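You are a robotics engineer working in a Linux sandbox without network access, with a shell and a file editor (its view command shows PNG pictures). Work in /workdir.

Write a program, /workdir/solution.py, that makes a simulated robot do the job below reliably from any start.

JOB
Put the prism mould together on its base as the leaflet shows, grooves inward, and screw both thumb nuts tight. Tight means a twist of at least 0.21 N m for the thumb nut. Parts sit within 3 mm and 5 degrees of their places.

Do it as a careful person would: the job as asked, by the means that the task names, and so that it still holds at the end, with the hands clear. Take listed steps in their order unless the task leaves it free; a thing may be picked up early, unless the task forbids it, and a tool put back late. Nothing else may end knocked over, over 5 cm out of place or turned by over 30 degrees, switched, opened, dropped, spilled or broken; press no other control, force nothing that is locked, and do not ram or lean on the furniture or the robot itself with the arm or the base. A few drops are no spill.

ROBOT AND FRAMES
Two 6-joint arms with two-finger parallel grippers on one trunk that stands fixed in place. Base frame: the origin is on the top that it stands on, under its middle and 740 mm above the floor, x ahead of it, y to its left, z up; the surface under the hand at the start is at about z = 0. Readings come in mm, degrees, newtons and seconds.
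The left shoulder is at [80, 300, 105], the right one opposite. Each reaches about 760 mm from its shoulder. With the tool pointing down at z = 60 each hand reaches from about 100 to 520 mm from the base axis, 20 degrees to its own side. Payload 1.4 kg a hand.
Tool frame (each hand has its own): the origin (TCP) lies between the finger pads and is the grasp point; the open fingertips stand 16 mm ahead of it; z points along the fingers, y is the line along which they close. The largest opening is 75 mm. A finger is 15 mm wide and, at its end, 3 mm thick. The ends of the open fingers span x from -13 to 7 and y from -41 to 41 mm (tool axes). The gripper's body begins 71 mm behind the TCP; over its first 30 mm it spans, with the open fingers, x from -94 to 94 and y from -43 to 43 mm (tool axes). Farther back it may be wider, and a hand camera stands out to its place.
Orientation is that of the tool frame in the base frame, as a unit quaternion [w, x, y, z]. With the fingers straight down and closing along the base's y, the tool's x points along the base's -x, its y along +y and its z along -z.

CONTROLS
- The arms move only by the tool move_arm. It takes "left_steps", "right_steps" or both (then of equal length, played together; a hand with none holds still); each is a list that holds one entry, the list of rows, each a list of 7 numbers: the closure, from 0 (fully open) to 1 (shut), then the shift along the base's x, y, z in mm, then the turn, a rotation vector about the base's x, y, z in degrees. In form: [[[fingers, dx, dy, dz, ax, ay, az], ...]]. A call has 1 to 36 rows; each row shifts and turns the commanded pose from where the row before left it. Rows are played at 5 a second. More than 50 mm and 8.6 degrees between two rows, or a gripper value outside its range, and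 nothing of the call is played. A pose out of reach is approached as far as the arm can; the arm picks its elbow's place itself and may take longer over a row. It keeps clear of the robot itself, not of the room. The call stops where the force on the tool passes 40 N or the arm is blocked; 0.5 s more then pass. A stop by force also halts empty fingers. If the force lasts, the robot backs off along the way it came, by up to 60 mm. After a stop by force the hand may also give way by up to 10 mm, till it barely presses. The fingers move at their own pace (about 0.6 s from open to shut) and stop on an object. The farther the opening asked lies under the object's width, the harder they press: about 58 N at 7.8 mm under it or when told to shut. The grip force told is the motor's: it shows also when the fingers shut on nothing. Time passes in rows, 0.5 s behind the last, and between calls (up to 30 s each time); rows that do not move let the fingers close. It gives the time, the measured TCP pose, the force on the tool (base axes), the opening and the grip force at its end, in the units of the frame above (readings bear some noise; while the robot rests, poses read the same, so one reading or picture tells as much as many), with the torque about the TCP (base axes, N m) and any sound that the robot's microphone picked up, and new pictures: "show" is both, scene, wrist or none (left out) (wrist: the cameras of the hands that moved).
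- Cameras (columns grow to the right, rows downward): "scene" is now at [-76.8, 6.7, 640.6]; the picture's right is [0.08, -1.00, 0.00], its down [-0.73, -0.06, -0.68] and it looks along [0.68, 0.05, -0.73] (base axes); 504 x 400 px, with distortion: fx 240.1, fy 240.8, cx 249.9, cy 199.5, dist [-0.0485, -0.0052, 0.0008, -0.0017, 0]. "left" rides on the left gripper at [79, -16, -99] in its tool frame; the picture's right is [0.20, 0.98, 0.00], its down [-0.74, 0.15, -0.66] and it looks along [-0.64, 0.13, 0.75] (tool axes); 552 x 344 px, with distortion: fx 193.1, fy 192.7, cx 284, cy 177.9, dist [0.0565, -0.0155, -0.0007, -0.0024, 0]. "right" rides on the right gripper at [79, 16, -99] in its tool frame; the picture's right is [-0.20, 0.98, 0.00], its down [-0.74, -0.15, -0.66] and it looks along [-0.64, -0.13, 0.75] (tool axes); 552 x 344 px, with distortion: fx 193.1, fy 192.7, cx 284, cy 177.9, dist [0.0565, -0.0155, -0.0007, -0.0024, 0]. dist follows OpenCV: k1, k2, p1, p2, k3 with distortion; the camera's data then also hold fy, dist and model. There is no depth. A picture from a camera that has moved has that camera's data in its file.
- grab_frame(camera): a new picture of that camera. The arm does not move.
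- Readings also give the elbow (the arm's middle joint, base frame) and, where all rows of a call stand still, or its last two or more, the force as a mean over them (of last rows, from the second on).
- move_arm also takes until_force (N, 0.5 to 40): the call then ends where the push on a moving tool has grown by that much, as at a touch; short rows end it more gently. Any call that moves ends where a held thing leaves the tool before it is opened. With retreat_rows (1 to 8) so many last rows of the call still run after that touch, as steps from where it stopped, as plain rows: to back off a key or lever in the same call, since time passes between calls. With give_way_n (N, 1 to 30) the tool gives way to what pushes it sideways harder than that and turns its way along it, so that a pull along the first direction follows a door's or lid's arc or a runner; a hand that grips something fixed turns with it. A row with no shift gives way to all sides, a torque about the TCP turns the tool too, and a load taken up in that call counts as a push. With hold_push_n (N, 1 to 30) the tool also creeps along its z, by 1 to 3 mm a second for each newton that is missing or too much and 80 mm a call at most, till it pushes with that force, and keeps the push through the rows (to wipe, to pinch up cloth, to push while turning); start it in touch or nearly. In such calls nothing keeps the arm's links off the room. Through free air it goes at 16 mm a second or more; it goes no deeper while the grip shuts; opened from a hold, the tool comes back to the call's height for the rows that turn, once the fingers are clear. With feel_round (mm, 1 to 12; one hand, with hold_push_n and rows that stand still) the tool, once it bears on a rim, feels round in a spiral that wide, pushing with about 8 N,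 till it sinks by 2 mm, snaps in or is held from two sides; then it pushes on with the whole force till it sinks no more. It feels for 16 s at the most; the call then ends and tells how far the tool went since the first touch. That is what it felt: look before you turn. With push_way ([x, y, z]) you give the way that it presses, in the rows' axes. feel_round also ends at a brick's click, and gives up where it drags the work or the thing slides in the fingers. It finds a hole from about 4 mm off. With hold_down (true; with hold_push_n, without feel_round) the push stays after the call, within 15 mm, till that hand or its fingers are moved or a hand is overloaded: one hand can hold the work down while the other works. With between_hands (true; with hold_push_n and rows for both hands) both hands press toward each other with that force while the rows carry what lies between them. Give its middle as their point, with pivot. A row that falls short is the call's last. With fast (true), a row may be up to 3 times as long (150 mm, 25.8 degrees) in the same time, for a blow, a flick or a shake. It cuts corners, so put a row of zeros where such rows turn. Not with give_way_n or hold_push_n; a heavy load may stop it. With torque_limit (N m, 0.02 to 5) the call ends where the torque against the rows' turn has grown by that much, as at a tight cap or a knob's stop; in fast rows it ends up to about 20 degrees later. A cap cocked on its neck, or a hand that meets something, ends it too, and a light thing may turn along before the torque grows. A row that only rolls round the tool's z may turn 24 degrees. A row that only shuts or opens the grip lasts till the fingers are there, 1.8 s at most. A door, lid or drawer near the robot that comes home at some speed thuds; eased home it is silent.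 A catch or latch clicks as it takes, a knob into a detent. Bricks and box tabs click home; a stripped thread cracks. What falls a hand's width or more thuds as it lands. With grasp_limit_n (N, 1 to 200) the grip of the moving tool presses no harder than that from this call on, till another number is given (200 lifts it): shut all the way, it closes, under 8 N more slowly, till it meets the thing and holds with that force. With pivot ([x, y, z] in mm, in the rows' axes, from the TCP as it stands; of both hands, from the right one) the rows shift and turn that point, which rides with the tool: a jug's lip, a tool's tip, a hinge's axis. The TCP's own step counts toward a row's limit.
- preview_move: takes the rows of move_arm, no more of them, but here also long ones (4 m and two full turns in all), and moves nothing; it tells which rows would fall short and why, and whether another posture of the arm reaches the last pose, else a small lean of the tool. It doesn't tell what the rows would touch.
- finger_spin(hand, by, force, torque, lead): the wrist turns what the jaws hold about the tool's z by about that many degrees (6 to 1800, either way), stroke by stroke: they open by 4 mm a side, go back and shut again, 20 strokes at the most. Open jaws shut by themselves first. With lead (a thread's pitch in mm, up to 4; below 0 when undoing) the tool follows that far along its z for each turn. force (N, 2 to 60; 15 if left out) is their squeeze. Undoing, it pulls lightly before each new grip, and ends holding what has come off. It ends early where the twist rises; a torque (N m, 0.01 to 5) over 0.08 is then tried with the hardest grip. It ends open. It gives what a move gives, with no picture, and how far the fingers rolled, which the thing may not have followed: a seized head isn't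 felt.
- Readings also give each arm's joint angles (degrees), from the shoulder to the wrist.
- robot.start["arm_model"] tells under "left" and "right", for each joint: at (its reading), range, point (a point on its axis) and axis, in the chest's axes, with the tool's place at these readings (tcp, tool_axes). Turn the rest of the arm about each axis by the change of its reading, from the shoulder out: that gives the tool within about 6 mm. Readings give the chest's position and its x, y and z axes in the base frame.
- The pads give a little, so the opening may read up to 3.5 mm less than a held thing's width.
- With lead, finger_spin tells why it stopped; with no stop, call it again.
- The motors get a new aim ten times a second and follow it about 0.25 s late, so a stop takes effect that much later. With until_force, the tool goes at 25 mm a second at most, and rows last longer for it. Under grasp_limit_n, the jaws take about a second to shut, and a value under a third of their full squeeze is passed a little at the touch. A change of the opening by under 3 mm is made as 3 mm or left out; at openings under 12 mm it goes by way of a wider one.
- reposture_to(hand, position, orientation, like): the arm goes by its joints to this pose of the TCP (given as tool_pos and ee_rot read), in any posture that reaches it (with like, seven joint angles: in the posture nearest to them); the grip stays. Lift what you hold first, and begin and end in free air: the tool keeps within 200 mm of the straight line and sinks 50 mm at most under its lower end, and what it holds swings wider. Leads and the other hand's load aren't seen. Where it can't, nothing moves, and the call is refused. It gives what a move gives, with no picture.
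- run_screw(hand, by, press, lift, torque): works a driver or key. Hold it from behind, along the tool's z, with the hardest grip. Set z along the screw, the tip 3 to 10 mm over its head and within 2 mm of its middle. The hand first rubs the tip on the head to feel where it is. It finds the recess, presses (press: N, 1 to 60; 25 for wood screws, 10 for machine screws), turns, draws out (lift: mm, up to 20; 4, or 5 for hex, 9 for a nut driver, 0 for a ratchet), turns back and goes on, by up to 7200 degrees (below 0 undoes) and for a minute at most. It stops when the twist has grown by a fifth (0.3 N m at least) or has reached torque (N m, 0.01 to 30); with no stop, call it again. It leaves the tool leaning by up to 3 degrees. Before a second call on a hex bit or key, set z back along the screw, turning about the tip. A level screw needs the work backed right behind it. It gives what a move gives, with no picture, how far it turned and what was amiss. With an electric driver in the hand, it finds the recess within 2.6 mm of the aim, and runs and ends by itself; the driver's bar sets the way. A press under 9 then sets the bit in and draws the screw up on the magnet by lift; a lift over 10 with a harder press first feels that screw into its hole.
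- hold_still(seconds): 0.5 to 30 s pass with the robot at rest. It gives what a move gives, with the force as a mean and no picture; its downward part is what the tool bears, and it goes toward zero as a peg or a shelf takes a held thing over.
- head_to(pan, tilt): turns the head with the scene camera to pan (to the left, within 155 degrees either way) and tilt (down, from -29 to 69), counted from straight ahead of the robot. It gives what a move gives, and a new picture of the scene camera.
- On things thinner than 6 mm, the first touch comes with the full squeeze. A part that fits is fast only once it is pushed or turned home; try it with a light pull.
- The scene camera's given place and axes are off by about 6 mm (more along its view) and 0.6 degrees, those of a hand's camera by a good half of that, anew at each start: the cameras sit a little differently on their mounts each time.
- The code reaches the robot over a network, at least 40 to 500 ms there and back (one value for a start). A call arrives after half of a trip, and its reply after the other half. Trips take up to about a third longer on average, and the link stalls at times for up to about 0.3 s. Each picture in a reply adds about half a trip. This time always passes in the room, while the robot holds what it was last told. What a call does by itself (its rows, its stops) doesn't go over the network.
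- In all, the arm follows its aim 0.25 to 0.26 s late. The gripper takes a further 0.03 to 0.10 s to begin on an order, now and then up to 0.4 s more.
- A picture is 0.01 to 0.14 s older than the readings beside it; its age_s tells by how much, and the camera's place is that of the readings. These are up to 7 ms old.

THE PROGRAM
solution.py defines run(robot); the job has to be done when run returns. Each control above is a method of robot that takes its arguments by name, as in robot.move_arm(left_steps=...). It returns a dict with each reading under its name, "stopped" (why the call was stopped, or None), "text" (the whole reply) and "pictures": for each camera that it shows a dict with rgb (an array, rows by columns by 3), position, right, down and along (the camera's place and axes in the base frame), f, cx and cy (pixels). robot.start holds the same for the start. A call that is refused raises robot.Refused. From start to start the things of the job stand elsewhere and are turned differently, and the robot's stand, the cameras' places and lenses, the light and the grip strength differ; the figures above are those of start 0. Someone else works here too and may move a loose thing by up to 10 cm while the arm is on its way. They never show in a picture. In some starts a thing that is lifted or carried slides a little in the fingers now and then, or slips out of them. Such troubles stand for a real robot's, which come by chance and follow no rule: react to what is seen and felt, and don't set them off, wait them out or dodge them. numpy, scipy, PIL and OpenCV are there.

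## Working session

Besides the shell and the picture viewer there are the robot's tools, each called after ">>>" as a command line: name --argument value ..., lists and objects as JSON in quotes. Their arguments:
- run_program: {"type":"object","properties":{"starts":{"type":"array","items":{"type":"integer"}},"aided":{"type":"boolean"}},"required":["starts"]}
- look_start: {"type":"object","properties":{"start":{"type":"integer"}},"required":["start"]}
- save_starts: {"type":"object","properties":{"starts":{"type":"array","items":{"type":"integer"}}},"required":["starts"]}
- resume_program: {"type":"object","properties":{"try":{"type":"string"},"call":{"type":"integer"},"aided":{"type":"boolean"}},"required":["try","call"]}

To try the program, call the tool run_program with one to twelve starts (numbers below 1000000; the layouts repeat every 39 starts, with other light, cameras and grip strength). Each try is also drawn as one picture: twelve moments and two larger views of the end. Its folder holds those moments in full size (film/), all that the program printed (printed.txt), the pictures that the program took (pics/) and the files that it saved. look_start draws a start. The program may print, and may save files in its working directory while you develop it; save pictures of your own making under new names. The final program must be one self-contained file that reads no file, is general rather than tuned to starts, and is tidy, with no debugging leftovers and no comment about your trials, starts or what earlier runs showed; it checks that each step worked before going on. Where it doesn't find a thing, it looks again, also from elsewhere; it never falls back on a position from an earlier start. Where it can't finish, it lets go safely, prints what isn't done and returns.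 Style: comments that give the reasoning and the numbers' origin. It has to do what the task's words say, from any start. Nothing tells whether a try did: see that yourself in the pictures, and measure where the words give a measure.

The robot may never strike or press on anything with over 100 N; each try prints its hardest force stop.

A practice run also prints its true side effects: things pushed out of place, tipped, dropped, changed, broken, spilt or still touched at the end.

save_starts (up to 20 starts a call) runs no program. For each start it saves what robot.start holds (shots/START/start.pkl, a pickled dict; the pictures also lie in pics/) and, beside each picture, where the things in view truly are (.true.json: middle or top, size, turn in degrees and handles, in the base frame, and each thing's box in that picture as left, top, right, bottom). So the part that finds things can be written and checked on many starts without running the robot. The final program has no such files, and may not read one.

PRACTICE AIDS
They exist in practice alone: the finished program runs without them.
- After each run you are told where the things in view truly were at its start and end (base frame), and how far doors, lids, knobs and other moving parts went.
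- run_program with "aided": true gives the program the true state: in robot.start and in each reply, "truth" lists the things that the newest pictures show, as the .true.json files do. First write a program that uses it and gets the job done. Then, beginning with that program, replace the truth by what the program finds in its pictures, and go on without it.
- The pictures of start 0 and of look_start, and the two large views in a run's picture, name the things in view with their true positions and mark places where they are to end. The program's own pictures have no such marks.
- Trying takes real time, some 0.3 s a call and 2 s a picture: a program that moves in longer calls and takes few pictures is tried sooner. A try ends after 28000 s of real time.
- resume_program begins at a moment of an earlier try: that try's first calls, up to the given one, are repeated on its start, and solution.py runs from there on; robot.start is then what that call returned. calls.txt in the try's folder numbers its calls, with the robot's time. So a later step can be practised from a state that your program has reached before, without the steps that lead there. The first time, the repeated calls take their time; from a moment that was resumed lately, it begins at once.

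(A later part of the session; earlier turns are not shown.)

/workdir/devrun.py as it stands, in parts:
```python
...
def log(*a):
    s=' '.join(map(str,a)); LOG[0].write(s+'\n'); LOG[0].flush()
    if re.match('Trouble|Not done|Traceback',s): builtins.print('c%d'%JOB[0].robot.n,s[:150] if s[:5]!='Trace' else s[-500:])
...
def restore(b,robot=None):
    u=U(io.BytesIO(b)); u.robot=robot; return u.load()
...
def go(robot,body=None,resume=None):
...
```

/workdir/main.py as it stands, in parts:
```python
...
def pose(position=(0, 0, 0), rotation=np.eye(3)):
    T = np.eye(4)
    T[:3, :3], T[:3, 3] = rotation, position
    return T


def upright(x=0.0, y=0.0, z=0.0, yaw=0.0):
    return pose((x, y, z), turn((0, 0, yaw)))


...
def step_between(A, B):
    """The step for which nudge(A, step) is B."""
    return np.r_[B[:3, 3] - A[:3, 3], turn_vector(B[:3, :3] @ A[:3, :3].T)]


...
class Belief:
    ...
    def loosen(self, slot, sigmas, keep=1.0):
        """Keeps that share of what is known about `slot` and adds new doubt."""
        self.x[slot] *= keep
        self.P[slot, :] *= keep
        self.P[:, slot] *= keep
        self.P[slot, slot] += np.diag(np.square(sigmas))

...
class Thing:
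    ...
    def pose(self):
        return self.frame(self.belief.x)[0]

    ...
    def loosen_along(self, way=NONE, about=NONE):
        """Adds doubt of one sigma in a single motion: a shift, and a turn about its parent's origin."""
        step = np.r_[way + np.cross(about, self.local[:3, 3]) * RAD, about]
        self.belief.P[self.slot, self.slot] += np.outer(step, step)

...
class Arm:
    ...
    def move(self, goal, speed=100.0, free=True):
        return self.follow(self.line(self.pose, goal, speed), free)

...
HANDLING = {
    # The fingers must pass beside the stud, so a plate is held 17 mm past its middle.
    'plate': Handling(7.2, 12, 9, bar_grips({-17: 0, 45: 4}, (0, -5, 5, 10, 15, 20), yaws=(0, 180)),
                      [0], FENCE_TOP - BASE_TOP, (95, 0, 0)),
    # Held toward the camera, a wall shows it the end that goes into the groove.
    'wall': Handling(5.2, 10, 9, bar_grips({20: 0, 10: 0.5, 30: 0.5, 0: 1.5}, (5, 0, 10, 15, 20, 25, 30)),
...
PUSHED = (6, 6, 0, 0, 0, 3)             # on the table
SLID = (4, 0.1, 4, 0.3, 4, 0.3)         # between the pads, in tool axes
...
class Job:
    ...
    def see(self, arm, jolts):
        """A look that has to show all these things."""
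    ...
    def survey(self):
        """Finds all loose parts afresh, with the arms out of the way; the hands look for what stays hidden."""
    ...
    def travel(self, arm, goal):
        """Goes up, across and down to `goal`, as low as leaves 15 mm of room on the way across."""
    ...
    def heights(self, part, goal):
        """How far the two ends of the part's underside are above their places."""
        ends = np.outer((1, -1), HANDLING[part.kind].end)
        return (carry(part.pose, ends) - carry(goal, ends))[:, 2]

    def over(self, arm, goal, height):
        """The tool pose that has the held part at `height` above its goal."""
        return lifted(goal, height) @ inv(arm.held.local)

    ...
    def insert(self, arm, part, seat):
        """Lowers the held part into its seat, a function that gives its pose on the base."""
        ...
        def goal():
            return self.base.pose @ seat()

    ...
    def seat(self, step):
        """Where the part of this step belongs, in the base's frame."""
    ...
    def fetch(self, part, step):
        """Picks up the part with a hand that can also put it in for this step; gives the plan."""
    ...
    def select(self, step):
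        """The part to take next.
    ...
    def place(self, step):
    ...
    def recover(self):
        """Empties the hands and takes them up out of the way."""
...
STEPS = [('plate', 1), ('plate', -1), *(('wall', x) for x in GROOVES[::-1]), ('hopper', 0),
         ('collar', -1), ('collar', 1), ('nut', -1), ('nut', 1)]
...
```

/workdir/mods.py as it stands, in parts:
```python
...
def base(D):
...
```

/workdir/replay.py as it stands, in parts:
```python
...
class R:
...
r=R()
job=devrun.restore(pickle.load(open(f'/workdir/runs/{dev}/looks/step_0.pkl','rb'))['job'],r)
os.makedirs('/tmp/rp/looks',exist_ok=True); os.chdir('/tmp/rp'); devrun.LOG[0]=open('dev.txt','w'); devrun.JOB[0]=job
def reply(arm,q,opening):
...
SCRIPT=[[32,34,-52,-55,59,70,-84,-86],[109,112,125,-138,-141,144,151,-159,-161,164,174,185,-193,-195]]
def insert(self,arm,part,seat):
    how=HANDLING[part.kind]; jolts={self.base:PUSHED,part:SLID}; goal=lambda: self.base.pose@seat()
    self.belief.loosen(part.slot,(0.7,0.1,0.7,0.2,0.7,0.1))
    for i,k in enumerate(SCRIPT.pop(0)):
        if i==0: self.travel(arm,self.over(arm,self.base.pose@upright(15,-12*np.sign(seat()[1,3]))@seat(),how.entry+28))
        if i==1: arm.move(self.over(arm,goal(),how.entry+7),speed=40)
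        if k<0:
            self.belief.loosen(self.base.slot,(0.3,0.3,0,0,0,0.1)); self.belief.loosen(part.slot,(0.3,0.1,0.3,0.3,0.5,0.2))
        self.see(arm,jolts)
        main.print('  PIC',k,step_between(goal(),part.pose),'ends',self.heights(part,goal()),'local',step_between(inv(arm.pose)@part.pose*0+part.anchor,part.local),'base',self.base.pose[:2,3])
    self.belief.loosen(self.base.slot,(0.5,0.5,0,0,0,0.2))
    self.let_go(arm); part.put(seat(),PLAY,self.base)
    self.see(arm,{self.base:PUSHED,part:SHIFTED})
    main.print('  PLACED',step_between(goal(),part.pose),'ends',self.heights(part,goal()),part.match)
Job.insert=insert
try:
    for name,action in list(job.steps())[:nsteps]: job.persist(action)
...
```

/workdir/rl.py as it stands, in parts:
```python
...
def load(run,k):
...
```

View /workdir/v/f214.png

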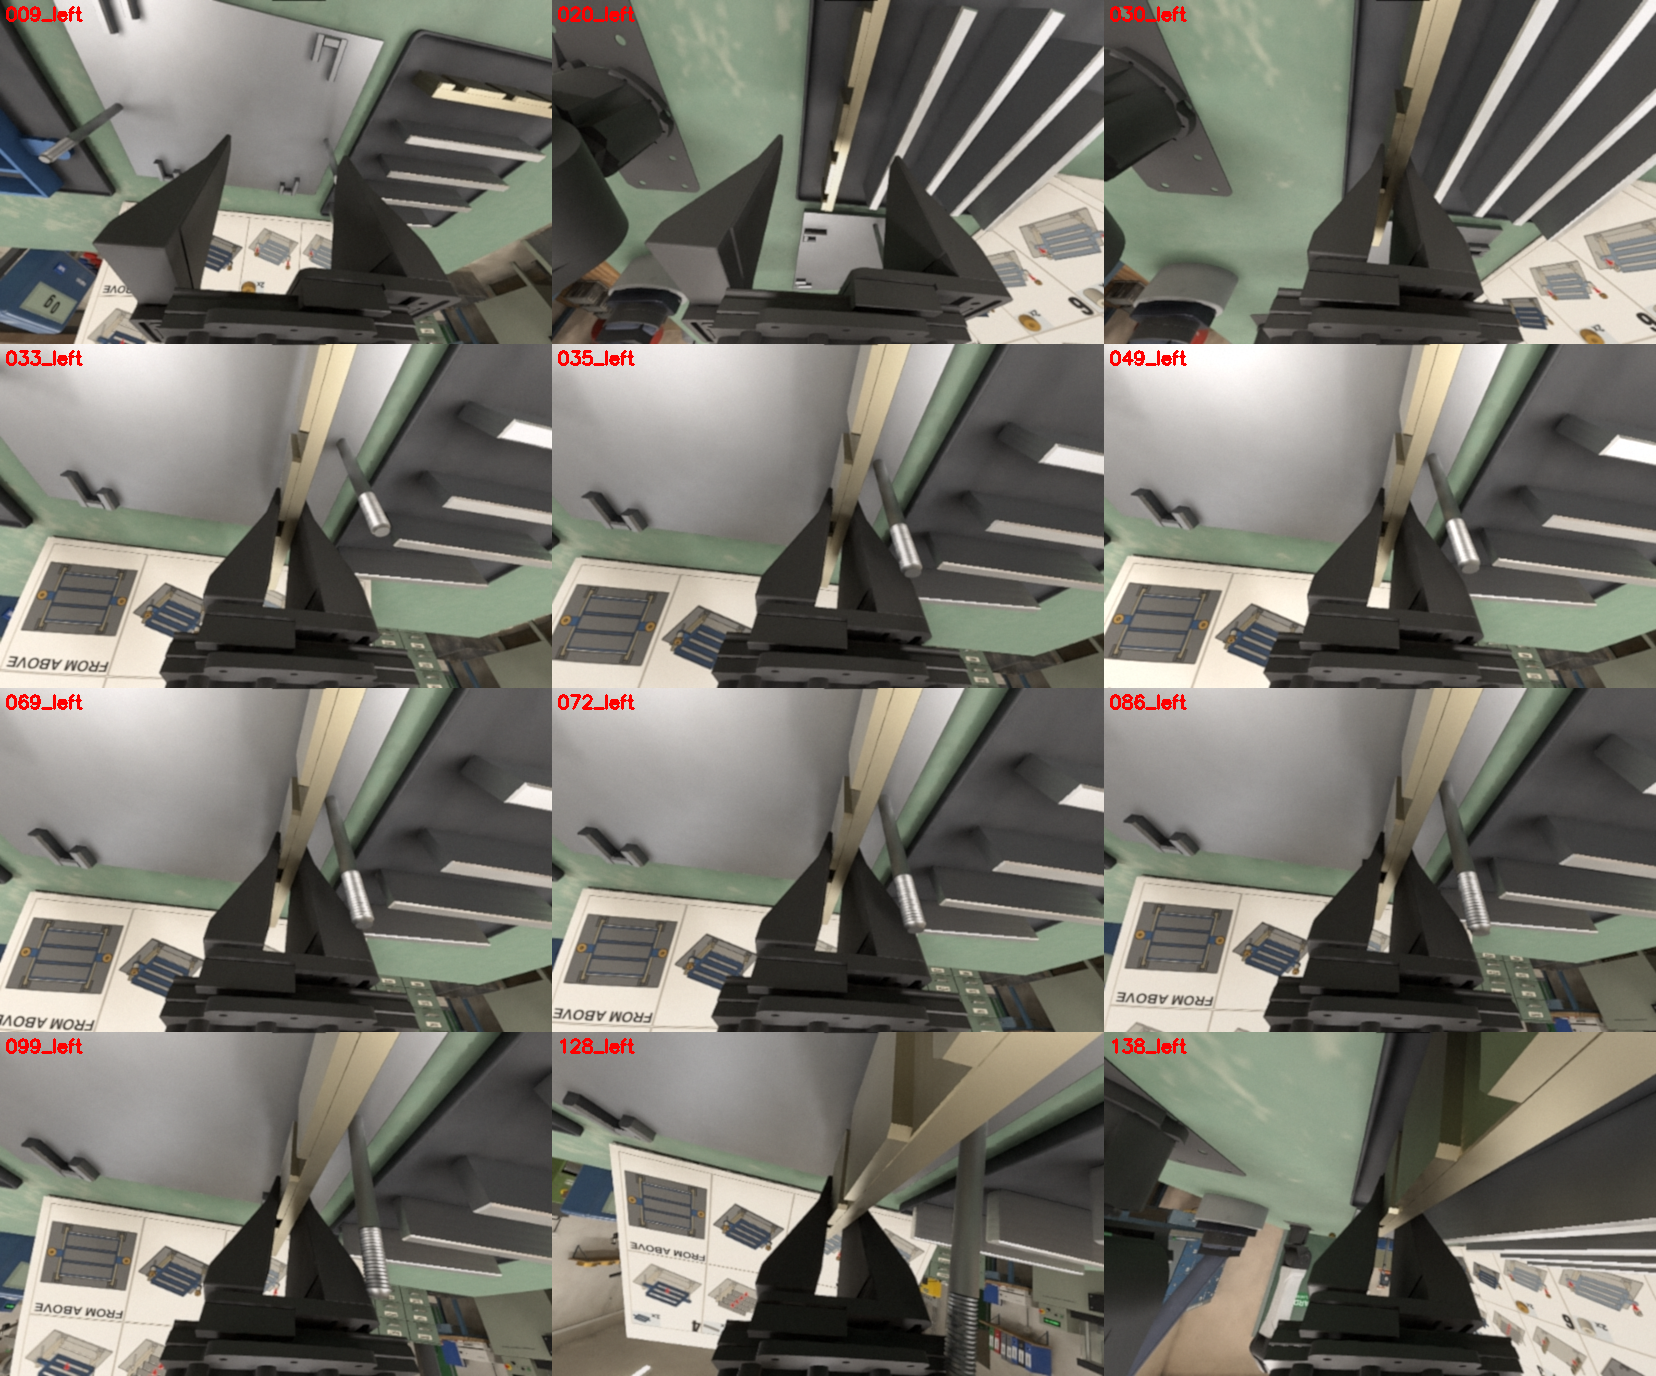

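```bash
cd /workdir; cat > solution.py <<'E'
import sys; sys.path.insert(0,'/workdir')
import devrun
from main import *
def body(job):
    job.survey()
    try: job.place(STEPS[0])
    except Trouble as e: devrun.log('Trouble',e)
def run(robot): devrun.go(robot,body)
E
```

```text
(no output)
```

>>> run_program --starts '[214]' --aided true

```text
start 214: the program ran to its end; ended at 103 s after 42 calls; force stops 0; side effects: none; picture: runs/043_start214/film.png
truly, at the start (base frame, mm): prism mould base middle [324.0, 52.0, 51.0], turned -90.0 degrees; mould wall middle [290.0, 326.0, 24.0], turned -90.0 degrees; mould wall middle [340.0, 334.0, 24.0], turned -90.0 degrees; mould wall middle [390.0, 326.0, 24.0], turned -90.0 degrees; mould wall middle [448.0, 301.0, 24.0], turned -86.0 degrees; grooved end plate middle [240.0, 330.0, 24.0], turned 0.0 degrees; grooved end plate middle [238.0, -280.0, 24.0], turned 0.0 degrees; filling hopper middle [398.0, -280.0, 18.0], turned -90.0 degrees; spacer collar middle [283.0, -180.0, 16.0], turned -90.0 degrees; spacer collar middle [283.0, -245.0, 16.0], turned -90.0 degrees; thumb nut middle [283.0, -380.0, 12.0], turned -90.0 degrees; wall tray middle [345.0, 330.0, 6.0], turned -90.0 degrees; hopper tray middle [345.0, -280.0, 6.0], turned -90.0 degrees; prism mould leaflet middle [603.0, 81.0, 133.0], turned -91.0 degrees
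truly, at the end (base frame, mm): prism mould base middle [324.0, 52.0, 51.0], turned -90.0 degrees; mould wall middle [290.0, 326.0, 24.0], turned -90.0 degrees; mould wall middle [340.0, 334.0, 24.0], turned -90.0 degrees; mould wall middle [390.0, 326.0, 24.0], turned -90.0 degrees; mould wall middle [448.0, 301.0, 24.0], turned -86.0 degrees; grooved end plate middle [324.0, 138.0, 30.0], turned 90.0 degrees; grooved end plate middle [238.0, -280.0, 24.0], turned 0.0 degrees; filling hopper middle [398.0, -280.0, 18.0], turned -90.0 degrees; spacer collar middle [283.0, -180.0, 16.0], turned -90.0 degrees; spacer collar middle [283.0, -245.0, 16.0], turned -90.0 degrees; thumb nut middle [167.0, -347.0, 8.0], turned 5.0 degrees; thumb nut middle [283.0, -380.0, 12.0], turned -90.0 degrees; wall tray middle [345.0, 330.0, 6.0], turned -90.0 degrees; hopper tray middle [345.0, -280.0, 6.0], turned -90.0 degrees; prism mould leaflet middle [603.0, 81.0, 133.0], turned -91.0 degrees; chest of test sheets this monday drawer middle [375.0, -766.0, 24.0], slid to 0.0 (shut 0.0, open 260.0)
truly, parts that move: chest of test sheets this monday drawer slides from 0 (shut) to 260 (open) mm: 0 at the start, 0 to 0 on the way, 0 at the end; chest of test sheets this tuesday drawer slides from 0 (shut) to 260 (open) mm: 0 at the start, 0 to 0 on the way, 0 at the end
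```

```bash
cd /workdir; cp old/solution_final3.py solution.py; grep -v "     inch" $(ls -d runs/*_start214 | tail -1)/dev.txt | cut -c1-200 | head -90
```

```text
found base [328.78  54.24  -0.  ] -0.1 tilt [0. 0.]
found hopper [ 404.76 -278.26    3.99] 0.4 tilt [-0. -0.]
      face 43.2 49.5
found plate [ 243.67 -279.89    3.98] -89.7 tilt [-0. -0.]
      face 37.8 42.3
found plate [241.6  330.75   4.01] -89.7 tilt [ 0. -0.]
found wall [392.01 328.37   3.99] 90.3 tilt [ 0. -0.]
found wall [341.42 335.49   4.  ] 90.2 tilt [0. 0.]
found wall [450.54 300.8    4.02] 95.2 tilt [ 0. -0.]
found wall [292.35 327.04   3.98] 90.2 tilt [-0. -0.]
found nut [ 172.64 -347.42   -0.02] 0.2 tilt [0. 0.]
found nut [ 289.25 -380.11    4.  ] 0.0 tilt [-0.  0.]
found collar [ 289.04 -244.71    3.99] 0.1 tilt [ 0. -0.]
found collar [ 288.42 -179.56    3.99] 0.1 tilt [ 0. -0.]
    [0 c5 t16 l] [-2.  -4.6 -6.6  1.8 -3.8 -0.9] | b403:0.83 F104:0.84
    [1 c8 t28 r] [-6.1  2.3 -3.4  1.6 -3.1  4. ] | b447:0.85 F104:0.86
STEP ('plate', 1)
choose left plate 0 0.8168594697198818 0.25150624101407254
choose right plate 13 1093.1211686843396 4.701421504708611
    [2 c11 t41 l] [-0.3  0.1 -0.5 -0.1 -0.1  0.5] | p168:0.77 w199:0.68 w175:0.67 w174:0.69 F104:0.82
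      face 83.6 48.8
    [3 c14 t46 l] [-0.2 -0.   0.  -0.1  0.  -0.2] | p226:0.74 w110:0.65 w203:0.66 w154:0.68
    [4 c16 t50 l] [ 0.1  0.6 -0.4 -0.2 -0.1 -0. ] | p238:0.74 w92:0.58 w176:0.71 w149:0.67
  grasp miss [ 0.71 -0.22  1.67  0.14 -0.74 -0.05]
  closed 11.7 50.6
    [5 c19 t55 l] [-0.   0.  -0.2 -0.   0.  -0. ] | P98:0.78 w112:0.64 w204:0.64 w164:0.68
  held [ 0.04  0.04 -1.76 -0.16  0.32 -0.07] [0.5, 0.5, -5.4]
    [6 c21 t64 l] [ 0.8  0.2  0.1  0.1 -0.3  0.1] | b253:0.85 P98:0.86
    [7 c23 t68 l] [ 0.2  0.2 -0.  -0.1 -0.1 -0. ] | b235:0.83 P98:0.83
  align [-0.16 -0.    2.41  0.08  0.86 -0.22] short [ 0.02 -1.11  0.34 -0.09  0.17  0.28]
  touch [ 0.46 -0.06  0.62  0.07  1.07 -0.3 ]
  touch [-0.11  0.88 -2.49  0.31  1.62 -0.3 ]
    [8 c35 t88 l] [ 0.1  0.2  0.1 -0.  -0.  -0. ] | b242:0.81 P98:0.84
  entered [-10.12  -9.94] [ 0.05  0.11 -0.03 -0.45  0.06  0.16] [2.3, -2.5, -4.7]
  down [ 0.33 -0.08] [ 0.16 -0.07  0.13 -0.31 -0.12  0.27] [0.4, -1.0, -1.2]
    [9 c40 t96 l] [-0.1  0.1 -0.1 -0.   0.1 -0. ] | b244:0.84 p154:0.84
  placed [-0.19 -0.08  0.    0.02 -0.05  0.1 ] 0.8426315977244822
    [10 c42 t103 l] [-0.4 -0.1 -0.   0.1 -0.   0.1] | b299:0.81 p197:0.77 F104:0.87
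  across [-0.37 -0.35  0.    0.03 -0.05  0.09] 0.7744017207969649
real s 112.30666160583496 cpu 15.006700865
```

>>> save_starts --starts '[214]'

```text
shots/214: start.pkl, pics/000_scene.true.json, pics/000_right.true.json, pics/000_left.true.json
```

```bash
cd /workdir; sed -n 50,80p replay.py; python - <<'E'
s=open('/workdir/replay.py').read()
s=s.replace("""r=R()
job=devrun.restore(pickle.load(open(f'/workdir/runs/{dev}/looks/step_0.pkl','rb'))['job'],r)""","""r=R(); r.start=pickle.load(open(f'/workdir/shots/{dev}/start.pkl','rb'))
job=Job(r); devrun.snapshot=lambda j:None""")
s=s[:s.index('SCRIPT=')]+'''
def insert(self,arm,part,seat):
    how=HANDLING[part.kind]; jolts={self.base:PUSHED,part:SLID}; goal=lambda: self.base.pose@seat()
    self.belief.loosen(part.slot,(0.7,0.1,0.7,0.2,0.7,0.1))
    for i,k in enumerate([33,35,49,-69,-72,86,99,112,-128]):
        if i==0: self.travel(arm,self.over(arm,self.base.pose@upright(15,-12*np.sign(seat()[1,3]))@seat(),how.entry+28))
        if i==1: arm.move(self.over(arm,goal(),how.entry+7),speed=40)
        if k<0:
            self.belief.loosen(self.base.slot,(0.3,0.3,0,0,0,0.1)); self.belief.loosen(part.slot,(0.3,0.1,0.3,0.3,0.2,0.2)); part.loosen_along(about=(0,.5 if k!=-72 else 1.5,0))
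        self.see(arm,jolts)
        main.print('  PIC',k,step_between(goal(),part.pose),'ends',self.heights(part,goal()),'local',step_between(part.anchor,part.local),'base',self.base.pose[:2,3],'q',arm.joints)
    raise Done
Job.insert=insert
try: job.survey(); job.place(STEPS[0])
except (Done,Trouble) as e: builtins.print('end',e)
'''
open('/workdir/replay2.py','w').write(s)
E
python replay2.py 042_start214 214; grep -v "^found\|face" /tmp/rp/dev.txt | cut -c1-260
```

```text
    main.print('  PLACED',step_between(goal(),part.pose),'ends',self.heights(part,goal()),part.match)
Job.insert=insert
try:
    for name,action in list(job.steps())[:nsteps]: job.persist(action)
except Done as e: print('diverged',e)
end 
    [0 c9 t0 l] [-2.6 -4.4 -6.8  1.6 -3.8 -1. ] | b407:0.83 F104:0.85
    [1 c14 t0 r] [-5.3  2.1 -3.2  1.5 -3.   4. ] | b450:0.86 F104:0.85
STEP ('plate', 1)
choose left plate 0 0.815776484615474 0.252554092327104
choose right plate 13 1093.1196681206961 4.46290898336147
    [2 c19 t0 l] [ 0.5  0.1 -1.5 -0.2  0.   0.4] | p235:0.80 w200:0.76 w193:0.67 w181:0.71 F104:0.82
    [3 c23 t0 l] [-0.5  0.3  0.3 -0.  -0.1 -0. ] | p218:0.80 w120:0.58 w208:0.65 w150:0.67
    [4 c25 t0 l] [-0.2 -0.1 -0.  -0.1  0.1 -0.1] | p234:0.78 w101:0.59 w185:0.58 w152:0.65
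  grasp miss [-0.02 -0.04 -0.01 -0.01  0.   -0.  ]
  closed 11.7 0
    [5 c30 t0 l] [ 0.3  0.  -0.1 -0.  -0.  -0.1] | P98:0.77 w120:0.62 w211:0.65 w165:0.73
  held [ 0.08 -0.03 -0.03  0.16 -0.   -0.11] [0, 0, 0]
    [6 c33 t0 l] [ 0.3  0.7  0.4  0.1 -0.1 -0.1] | b245:0.83 P98:0.83
  PIC 33 [ 9.65 -4.78 26.9  -0.61 -3.78 -0.48] ends [33.18 20.62] local [-0.   -0.02  0.28  0.14 -0.02 -0.09] base [329.12  53.31] q [25.08 21.4  91.53 65.65 87.71 25.38]
    [7 c35 t0 l] [ 0.1  1.   0.4 -0.   0.1 -0. ] | b223:0.83 P99:0.82
  PIC 35 [ 0.66  6.73  8.91 -0.8  -1.31 -0.71] ends [11.1   6.72] local [-0.05  0.    0.09  0.13  0.34 -0.06] base [329.24  53.18] q [23.64 21.46 96.14 62.72 86.6  23.71]
      jolt plate [ 0.65  0.03 -0.08  0.    1.68 -0.02] 48.4 53.7
    [8 c49 t0 l] [ 0.1  0.3  0.5 -0.1  0.   0. ] | b236:0.81 P102:0.85
  PIC 49 [ 4.08  6.45  8.75 -0.43 -0.23 -0.99] ends [9.15 8.36] local [ 0.63  0.03 -0.01  0.12  2.04 -0.08] base [329.25  53.21] q [23.85 21.94 95.52 62.49 87.25 23.52]
      jolt plate [ 1.27  0.05 -2.77  0.04  3.65 -0.04] 34.9 54.7
    [9 c69 t0 l] [-0.1 -0.3  0.7 -0.1 -0.   0.1] | b235:0.82 P107:0.84
  PIC -69 [ 4.58  6.5   8.71 -0.54 -0.46 -0.95] ends [9.49 7.94] local [ 1.92  0.07 -2.79  0.15  5.71 -0.13] base [329.24  52.48] q [24.62 18.82 99.85 57.75 88.84 24.11]
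    [10 c72 t0 l] [-0.1  0.  -0.2 -0.   0.1 -0. ] | b235:0.83 P107:0.82
  PIC -72 [ 3.85  6.67  8.91  0.08  0.25 -0.81] ends [8.5  9.33] local [ 3.27  0.08 -3.72  0.19  8.51 -0.15] base [329.26  52.88] q [ 25.3   17.18 101.78  55.79  90.42  24.79]
      jolt plate [ 1.31  0.01 -2.44  0.    3.99 -0.05] 13.5 55.0
    [11 c86 t0 l] [-0.1 -0.5  0.3 -0.1 -0.   0. ] | b246:0.80 P114:0.81
  PIC 86 [12.81  5.12  8.59 -0.01  0.32 -0.83] ends [8.06 9.12] local [ 4.59  0.09 -6.16  0.18 12.52 -0.2 ] base [329.14  52.9 ] q [ 25.63  15.78 103.95  51.52  92.11  24.9 ]
      jolt plate [ 2.19  0.01 -3.8  -0.12  7.42  0.03] 3.9 51.4
    [12 c99 t0 l] [-0.3 -0.4  0.1 -0.1 -0.   0. ] | b256:0.80 P119:0.76
  PIC 99 [19.39  2.6   8.53 -1.87  0.93 -0.74] ends [ 7.01 10.05] local [ 6.79  0.09 -9.98  0.07 19.95 -0.16] base [329.01  52.64] q [ 25.96  11.17 110.61  42.59  93.48  25.22]
      jolt plate [ 1.37 -0.04 -6.37 -0.12  6.46  0.06] 4.8 47.2
    [13 c112 t0 l] [ 1.   0.3 -0.3  0.1 -0.2 -0.1] | b261:0.77 P116:0.73
  PIC 112 [24.5   1.29  9.92 -0.95 -0.57  0.28] ends [10.87  8.96] local [  8.31   0.06 -16.34  -0.03  26.53  -0.09] base [329.09  52.84] q [ 28.17   6.96 117.45  33.55  98.67  26.88]
      jolt plate [-0.05  0.03 -4.5   0.23  6.33  0.09] 8.9 43.8
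    [14 c128 t0 l] [ 1.  -1.2  0.8 -0.4 -0.3  0.1] | b265:0.59 P118:0.72
  PIC -128 [ 39.26 -10.19   9.26  -5.36  -4.7   -1.81] ends [17.19  1.33] local [  8.26   0.09 -20.82   0.2   32.86   0.01] base [328.53  52.45] q [ 29.29   2.53 127.22  17.23  99.76  25.65]
```

```bash
cd /workdir; python -c "
import cv2,numpy as np
a=[cv2.imread(f) for f in ('/tmp/rp/looks/006.jpg','/tmp/rp/looks/007.jpg','runs/043_start214/looks/006.jpg','runs/043_start214/looks/007.jpg')]
a=[x[:,:1000] for x in a]
cv2.imwrite('v/f214b.png',np.vstack([np.hstack(a[:2]),np.hstack(a[2:])]))
"; python - <<'E'
import json,glob,pickle,numpy as np
for n in ('030','033','035','049'):
    j=json.load(open(f'/workdir/runs/042_start214/pics/{n}_left.json')); print('fail',n,j['position'],j['along'],j['right'])
for f in sorted(glob.glob('/workdir/runs/043_start214/pics/*_left.json'))[5:]:
    j=json.load(open(f)); print('ok',f[-13:],j['position'],j['along'],j['right'])
E
grep -n "inch\|align" runs/043_start214/dev.txt | cut -c1-230; sed -n 20,30p runs/043_start214/calls.txt | tr '\n' ' '
```

```text
fail 030 [215.3, 395.5, 156.2] [0.161, -0.667, -0.7274] [0.9739, 0.2265, 0.0079]
fail 033 [268.7, 124.9, 170.8] [0.642, 0.0987, -0.7603] [-0.2083, 0.9769, -0.0491]
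fail 035 [264.6, 135.9, 155.0] [0.6154, 0.0921, -0.7828] [-0.2062, 0.9774, -0.0471]
fail 049 [267.1, 135.0, 153.3] [0.6247, 0.0936, -0.7752] [-0.1987, 0.9792, -0.0418]
ok 023_left.json [224.6, 396.1, 127.0] [0.1063, -0.6806, -0.7248] [0.9717, 0.2256, -0.0692]
ok 027_left.json [224.5, 396.3, 153.6] [0.1083, -0.679, -0.7261] [0.9718, 0.2264, -0.0668]
ok 030_left.json [279.9, 115.9, 188.6] [0.591, 0.1076, -0.7995] [-0.2254, 0.9736, -0.0356]
ok 032_left.json [268.3, 128.1, 160.5] [0.5818, 0.1059, -0.8064] [-0.2158, 0.976, -0.0275]
ok 048_left.json [266.0, 127.4, 146.8] [0.596, 0.1036, -0.7963] [-0.2194, 0.9749, -0.0374]
ok 054_left.json [269.0, 127.5, 179.6] [0.6174, 0.1115, -0.7787] [-0.2228, 0.9741, -0.0372]
ok 057_left.json [312.0, 244.5, 230.8] [0.1121, -0.6604, -0.7425] [0.9736, 0.2225, -0.0509]
30:  align [-0.16 -0.    2.41  0.08  0.86 -0.22] short [ 0.02 -1.11  0.34 -0.09  0.17  0.28]
31:     inch [ 0.4  -0.47  2.55 -0.05  0.74 -0.14] step [ 0.   -0.52  0.   -0.17  0.    0.12] short [ 0.02 -0.49  0.02 -0.06  0.08  0.07]
32:     inch [ 0.39 -1.77  4.66 -0.62  0.64  0.21] step [ 0.   -0.47  0.    0.    0.13  0.15] short [ 0.12 -0.1  -0.01 -0.02  0.6  -0.09]
33:     inch [ 0.43 -1.55  4.6  -0.47  0.54  0.03] step [ 0.    0.    0.    0.    0.39 -0.18] short [-0.09  0.02 -0.02  0.02  0.22 -0.09]
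34:     inch [ 1.08 -0.88  4.51 -0.27  0.43  0.06] step [0.   0.   0.   0.   0.38 0.  ] short [ 0.03 -0.05  0.07 -0.01  0.15 -0.  ]
35:     inch [ 1.24 -0.31  4.62 -0.37  0.43 -0.23] step [ 0.    0.    0.    0.    0.   -0.16] short [ 0.1   0.04 -0.04  0.04  0.09  0.23]
36:     inch [ 1.44 -0.41  4.49 -0.36  0.43 -0.32] step [0.  0.  0.  0.  0.  0.2] short [-0.02 -0.07  0.07 -0.   -0.    0.27]
37:     inch [ 1.46 -0.37  4.62 -0.37  0.42 -0.31] step [0.   0.   0.   0.   0.   0.23] short [ 0.01  0.02  0.01 -0.01  0.    0.23]
38:     inch [ 1.59 -0.39  4.61 -0.33  0.37 -0.26] step [0.   0.   0.   0.   0.   0.24] short [-0.02  0.01 -0.    0.02 -0.06  0.17]
20 62.6 s move_arm 21 63.5 s move_arm 22 66.6 s move_arm 23 67.5 s move_arm 24 70.4 s move_arm 25 72.3 s move_arm 26 74.2 s move_arm 27 75.7 s move_arm 28 77.6 s move_arm 29 79.5 s move_arm 30 81.0 s move_arm 
```

View /workdir/v/f214b.png

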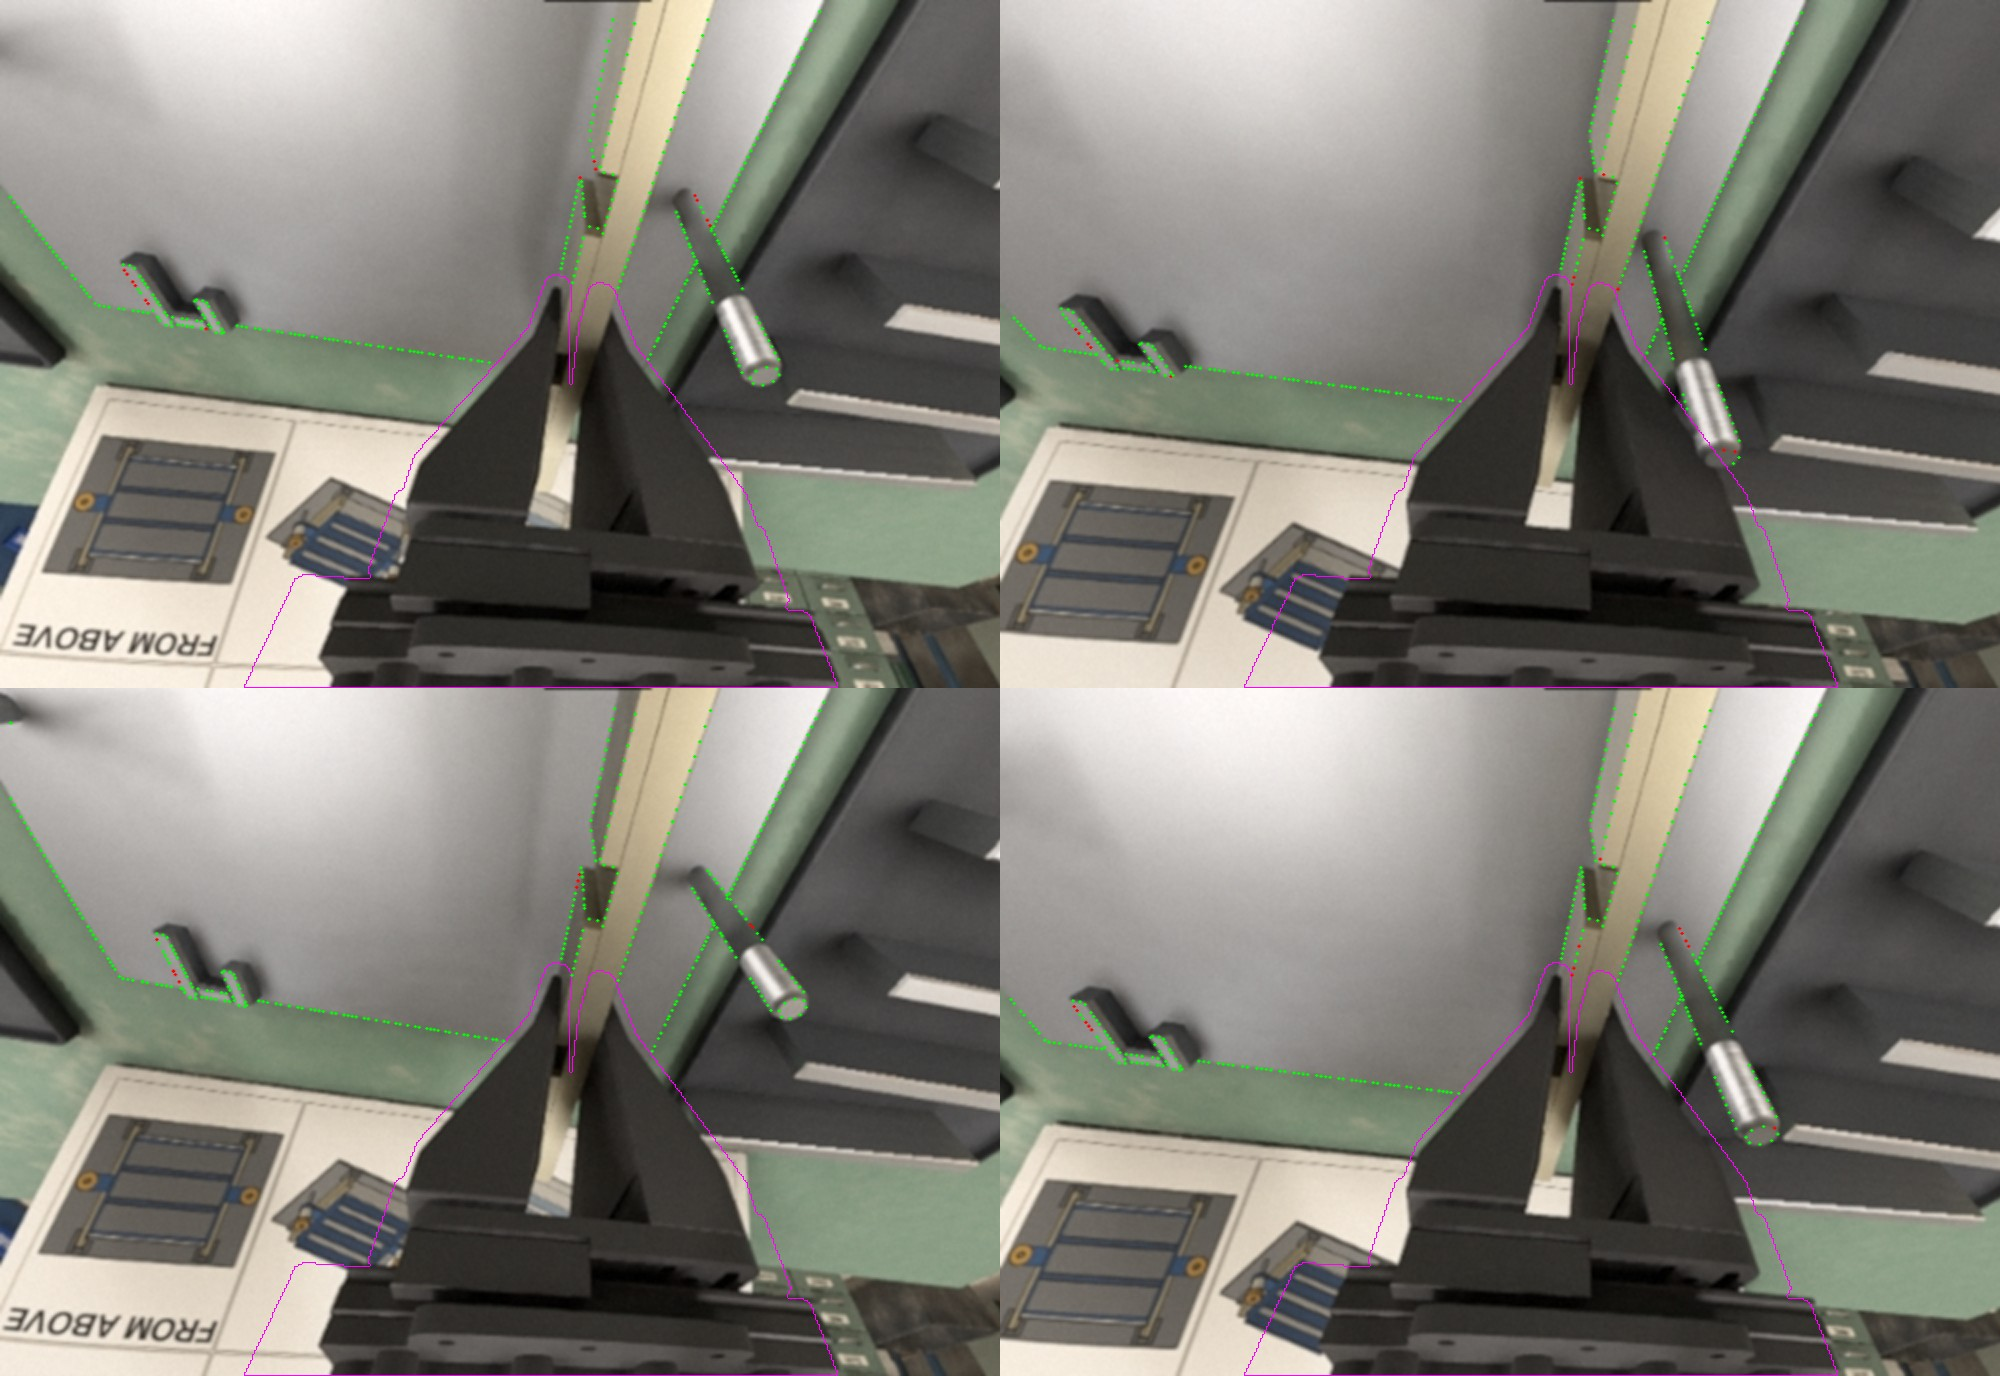

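```bash
cd /workdir; for d in runs/042_start* runs/043_start214 runs/039_start175; do echo -n "$d: "; head -14 $d/calls.txt | awk '{printf "%s%s ",$2,($4=="move_arm"?"":"("substr($4,1,4)")")}'; echo; done; python - <<'E'
import json,glob,pickle,numpy as np
for run in ('042_start214','043_start214'):
    for f in sorted(glob.glob(f'/workdir/runs/{run}/pics/*.json')):
        if 'true' in f or 'scene' in f or int(f.split('/')[-1][:3])>30: continue
        j=json.load(open(f)); print(run,f.split('/')[-1],j['position'],j['along'],j['right'])
L=pickle.load(open('/workdir/runs/043_start214/log.pkl','rb'))
for k,kw,r in L[:4]:
    print(k,[len(v[0]) for a,v in kw.items() if a.endswith('steps')],r.get('left_joint angles'),r.get('right_joint angles'),r['text'][:150])
st=pickle.load(open('/workdir/shots/214/start.pkl','rb')); print(st['left_joint angles'],st['left_tool_pos'],st['right_joint angles'])
E
grep TEXT runs/043_start214/dev.txt | head
```

```text
runs/042_start109: 2.0 3.2 6.5 9.8 9.9(grab) 17.7 18.6 25.0 30.3 31.2 38.1 44.5 45.4 47.9 
runs/042_start110: 2.0 3.2 6.4 9.6 9.7(grab) 18.0 18.8 25.2 30.4 31.2 37.9 41.1 41.9 43.5 
runs/042_start111: 2.1 3.6 7.0 10.6 10.9(grab) 19.0 20.1 26.8 32.1 33.2 40.3 47.0 48.1 51.0 
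runs/042_start112: 2.0 3.2 6.4 9.7 9.8(grab) 17.6 18.4 24.8 29.8 30.7 37.6 44.0 44.9 47.4 
runs/042_start113: 2.0 3.5 7.2 10.6 11.0(grab) 19.0 20.1 26.8 32.2 33.3 40.7 46.9 48.0 50.7 
runs/042_start114: 2.0 3.2 6.4 9.6 9.7(grab) 17.5 18.3 24.8 29.8 30.6 37.2 43.3 44.1 46.6 
runs/042_start115: 2.2 3.6 7.0 10.3 10.5(grab) 18.6 19.6 25.8 31.4 32.3 39.6 46.0 46.9 49.3 
runs/042_start116: 2.1 3.4 6.8 10.2 10.4(grab) 18.7 19.7 26.2 31.4 32.4 39.0 45.4 46.3 48.9 
runs/042_start117: 2.1 3.5 7.0 10.4 10.8(grab) 18.8 19.8 26.6 31.8 32.9 40.0 46.7 47.8 50.6 
runs/042_start118: 2.1 3.6 7.2 10.7 11.1(grab) 19.2 20.3 27.0 32.7 33.8 41.2 47.7 48.8 51.6 
runs/042_start119: 2.0 3.4 6.7 10.1 10.3(grab) 18.0 18.9 25.0 30.6 31.5 38.4 44.7 45.6 48.3 
runs/042_start214: 1.9 3.2 6.5 9.8 10.0(grab) 17.7 18.6 25.0 30.3 31.2 38.4 44.5 45.4 48.1 
runs/043_start214: 3.9 7.2 7.3(grab) 14.7 15.6 21.5 26.8 27.7 34.5 40.6 41.4 43.7 45.5 46.4 
runs/039_start175: 2.0 3.5 7.0 10.7 11.1(grab) 18.5 19.6 26.1 31.6 32.7 39.7 46.1 47.2 49.6 
042_start214 000_left.json [319.8, 278.2, 214.8] [0.6361, 0.1236, -0.7616] [-0.2074, 0.9781, -0.0144]
042_start214 000_right.json [321.1, -278.5, 224.0] [0.6305, -0.1268, -0.7658] [0.2065, 0.9784, 0.008]
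042_start214 009_left.json [197.5, 96.8, 233.5] [0.6295, 0.123, -0.7672] [-0.1981, 0.9802, -0.0053]
042_start214 014_right.json [194.7, 8.8, 232.8] [0.6316, -0.1322, -0.764] [0.1995, 0.9799, -0.0046]
042_start214 019_left.json [212.8, 407.1, 176.7] [0.1485, -0.6702, -0.7272] [0.9776, 0.2107, 0.0054]
042_start214 020_left.json [212.9, 407.1, 176.8] [0.149, -0.6702, -0.7271] [0.9776, 0.2108, 0.0059]
042_start214 023_left.json [214.5, 391.9, 158.0] [0.164, -0.6734, -0.7209] [0.9746, 0.2236, 0.013]
042_start214 025_left.json [213.9, 394.1, 128.2] [0.1713, -0.6698, -0.7225] [0.973, 0.23, 0.0175]
042_start214 030_left.json [215.3, 395.5, 156.2] [0.161, -0.667, -0.7274] [0.9739, 0.2265, 0.0079]
043_start214 000_left.json [319.8, 278.2, 214.8] [0.6361, 0.1236, -0.7616] [-0.2074, 0.9781, -0.0144]
043_start214 000_right.json [321.1, -278.5, 224.0] [0.6305, -0.1268, -0.7658] [0.2065, 0.9784, 0.008]
043_start214 007_left.json [198.5, 98.4, 233.5] [0.6332, 0.1222, -0.7643] [-0.2003, 0.9797, -0.0092]
043_start214 012_right.json [199.3, 10.3, 234.7] [0.6401, -0.1208, -0.7587] [0.2001, 0.9797, 0.0129]
043_start214 017_left.json [225.4, 393.4, 185.4] [0.1001, -0.6847, -0.7219] [0.9722, 0.2218, -0.0754]
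043_start214 018_left.json [225.4, 393.4, 185.5] [0.1004, -0.6847, -0.7218] [0.9722, 0.2218, -0.0751]
043_start214 020_left.json [223.4, 395.6, 155.0] [0.1, -0.6834, -0.7232] [0.9735, 0.2175, -0.0709]
043_start214 023_left.json [224.6, 396.1, 127.0] [0.1063, -0.6806, -0.7248] [0.9717, 0.2256, -0.0692]
043_start214 027_left.json [224.5, 396.3, 153.6] [0.1083, -0.679, -0.7261] [0.9718, 0.2264, -0.0668]
043_start214 030_left.json [279.9, 115.9, 188.6] [0.591, 0.1076, -0.7995] [-0.2254, 0.9736, -0.0356]
move_arm [14] [-45.0, -3.2, 0.0, 105.5, 77.8, 90.3, 0.1] [0.6, 25.6, 0.0, 73.8, 81.4, 89.2, 0.8] t: 3.9
left_tool_pos: [210.4, 451.2, 134.8]
left_ee_rot: [-0.002, -0.383, 0.924, 0.002]
left_force: [-0.1, 0.7, 1.4]
left_torque: [-0.03, 0.01, 0.02]

move_arm [13] [-45.0, -3.2, 0.0, 105.5, 77.8, 90.2, 0.1] [-45.0, -3.2, 0.0, 105.5, 77.7, 90.2, -0.2] t: 7.2
left_tool_pos: [210.4, 451.1, 134.7]
left_ee_rot: [-0.002, -0.383, 0.924, 0.001]
left_force: [-0.2, -0.2, 0.3]
left_torque: [-0.01, 0.02, -0.03
grab_frame [] None None taken
move_arm [20] [35.2, 10.9, 0.0, 90.8, 78.5, 89.0, 35.1] [-45.0, -3.1, 0.0, 105.5, 77.6, 90.2, -0.2] t: 14.7
left_tool_pos: [276.6, 112.5, 133.6]
left_ee_rot: [-0.006, 0.002, 1.0, -0.006]
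left_force: [0.4, 0.2, -0.9]
left_torque: [-0.01, 0.04, -0.02]

[0.6, 25.2, 0.0, 76.1, 79.2, 89.2, 0.9] [398.5, 293.1, 115.1] [0.6, 25.6, 0.0, 73.8, 81.4, 89.2, 0.8]
```

```bash
cd /workdir; cat > solution.py <<'E'
import sys; sys.path.insert(0,'/workdir')
import devrun
from main import *
def body(job):
    job.recover(); job.survey()
    try: job.fetch(job.select(STEPS[0]),STEPS[0])
    except Trouble as e: devrun.log('Trouble',e)
def run(robot): devrun.go(robot,body)
E
```

```text
(no output)
```

>>> run_program --starts '[214]' --aided true

```text
start 214: the program ran to its end; ended at 60 s after 21 calls; force stops 0; side effects: mould end is still touched; picture: runs/045_start214/film.png
truly, at the start (base frame, mm): prism mould base middle [324.0, 52.0, 51.0], turned -90.0 degrees; mould wall middle [290.0, 326.0, 24.0], turned -90.0 degrees; mould wall middle [340.0, 334.0, 24.0], turned -90.0 degrees; mould wall middle [390.0, 326.0, 24.0], turned -90.0 degrees; mould wall middle [448.0, 301.0, 24.0], turned -86.0 degrees; grooved end plate middle [240.0, 330.0, 24.0], turned 0.0 degrees; grooved end plate middle [238.0, -280.0, 24.0], turned 0.0 degrees; filling hopper middle [398.0, -280.0, 18.0], turned -90.0 degrees; spacer collar middle [283.0, -180.0, 16.0], turned -90.0 degrees; spacer collar middle [283.0, -245.0, 16.0], turned -90.0 degrees; thumb nut middle [283.0, -380.0, 12.0], turned -90.0 degrees; wall tray middle [345.0, 330.0, 6.0], turned -90.0 degrees; hopper tray middle [345.0, -280.0, 6.0], turned -90.0 degrees; prism mould leaflet middle [603.0, 81.0, 133.0], turned -91.0 degrees
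truly, at the end (base frame, mm): prism mould base middle [324.0, 52.0, 51.0], turned -90.0 degrees; mould wall middle [290.0, 326.0, 24.0], turned -90.0 degrees; mould wall middle [340.0, 334.0, 24.0], turned -90.0 degrees; mould wall middle [390.0, 326.0, 24.0], turned -90.0 degrees; mould wall middle [448.0, 301.0, 24.0], turned -86.0 degrees; grooved end plate middle [239.0, 330.0, 50.0], turned 0.0 degrees; grooved end plate middle [238.0, -280.0, 24.0], turned 0.0 degrees; filling hopper middle [398.0, -280.0, 18.0], turned -90.0 degrees; spacer collar middle [283.0, -180.0, 16.0], turned -90.0 degrees; spacer collar middle [283.0, -245.0, 16.0], turned -90.0 degrees; thumb nut middle [167.0, -347.0, 8.0], turned 5.0 degrees; thumb nut middle [283.0, -380.0, 12.0], turned -90.0 degrees; wall tray middle [345.0, 330.0, 6.0], turned -90.0 degrees; hopper tray middle [345.0, -280.0, 6.0], turned -90.0 degrees; chest of test sheets this monday drawer middle [375.0, -766.0, 24.0], slid to 0.0 (shut 0.0, open 260.0); delivery note middle [440.0, -765.0, 122.0], its own corners [[327.0, -704.0, 122.0], [345.0, -851.0, 122.0], [553.0, -826.0, 122.0], [535.0, -679.0, 122.0]], 100% lying open
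truly, parts that move: chest of test sheets this monday drawer slides from 0 (shut) to 260 (open) mm: 0 at the start, 0 to 0 on the way, 0 at the end; chest of test sheets this tuesday drawer slides from 0 (shut) to 260 (open) mm: 0 at the start, 0 to 0 on the way, 0 at the end
```

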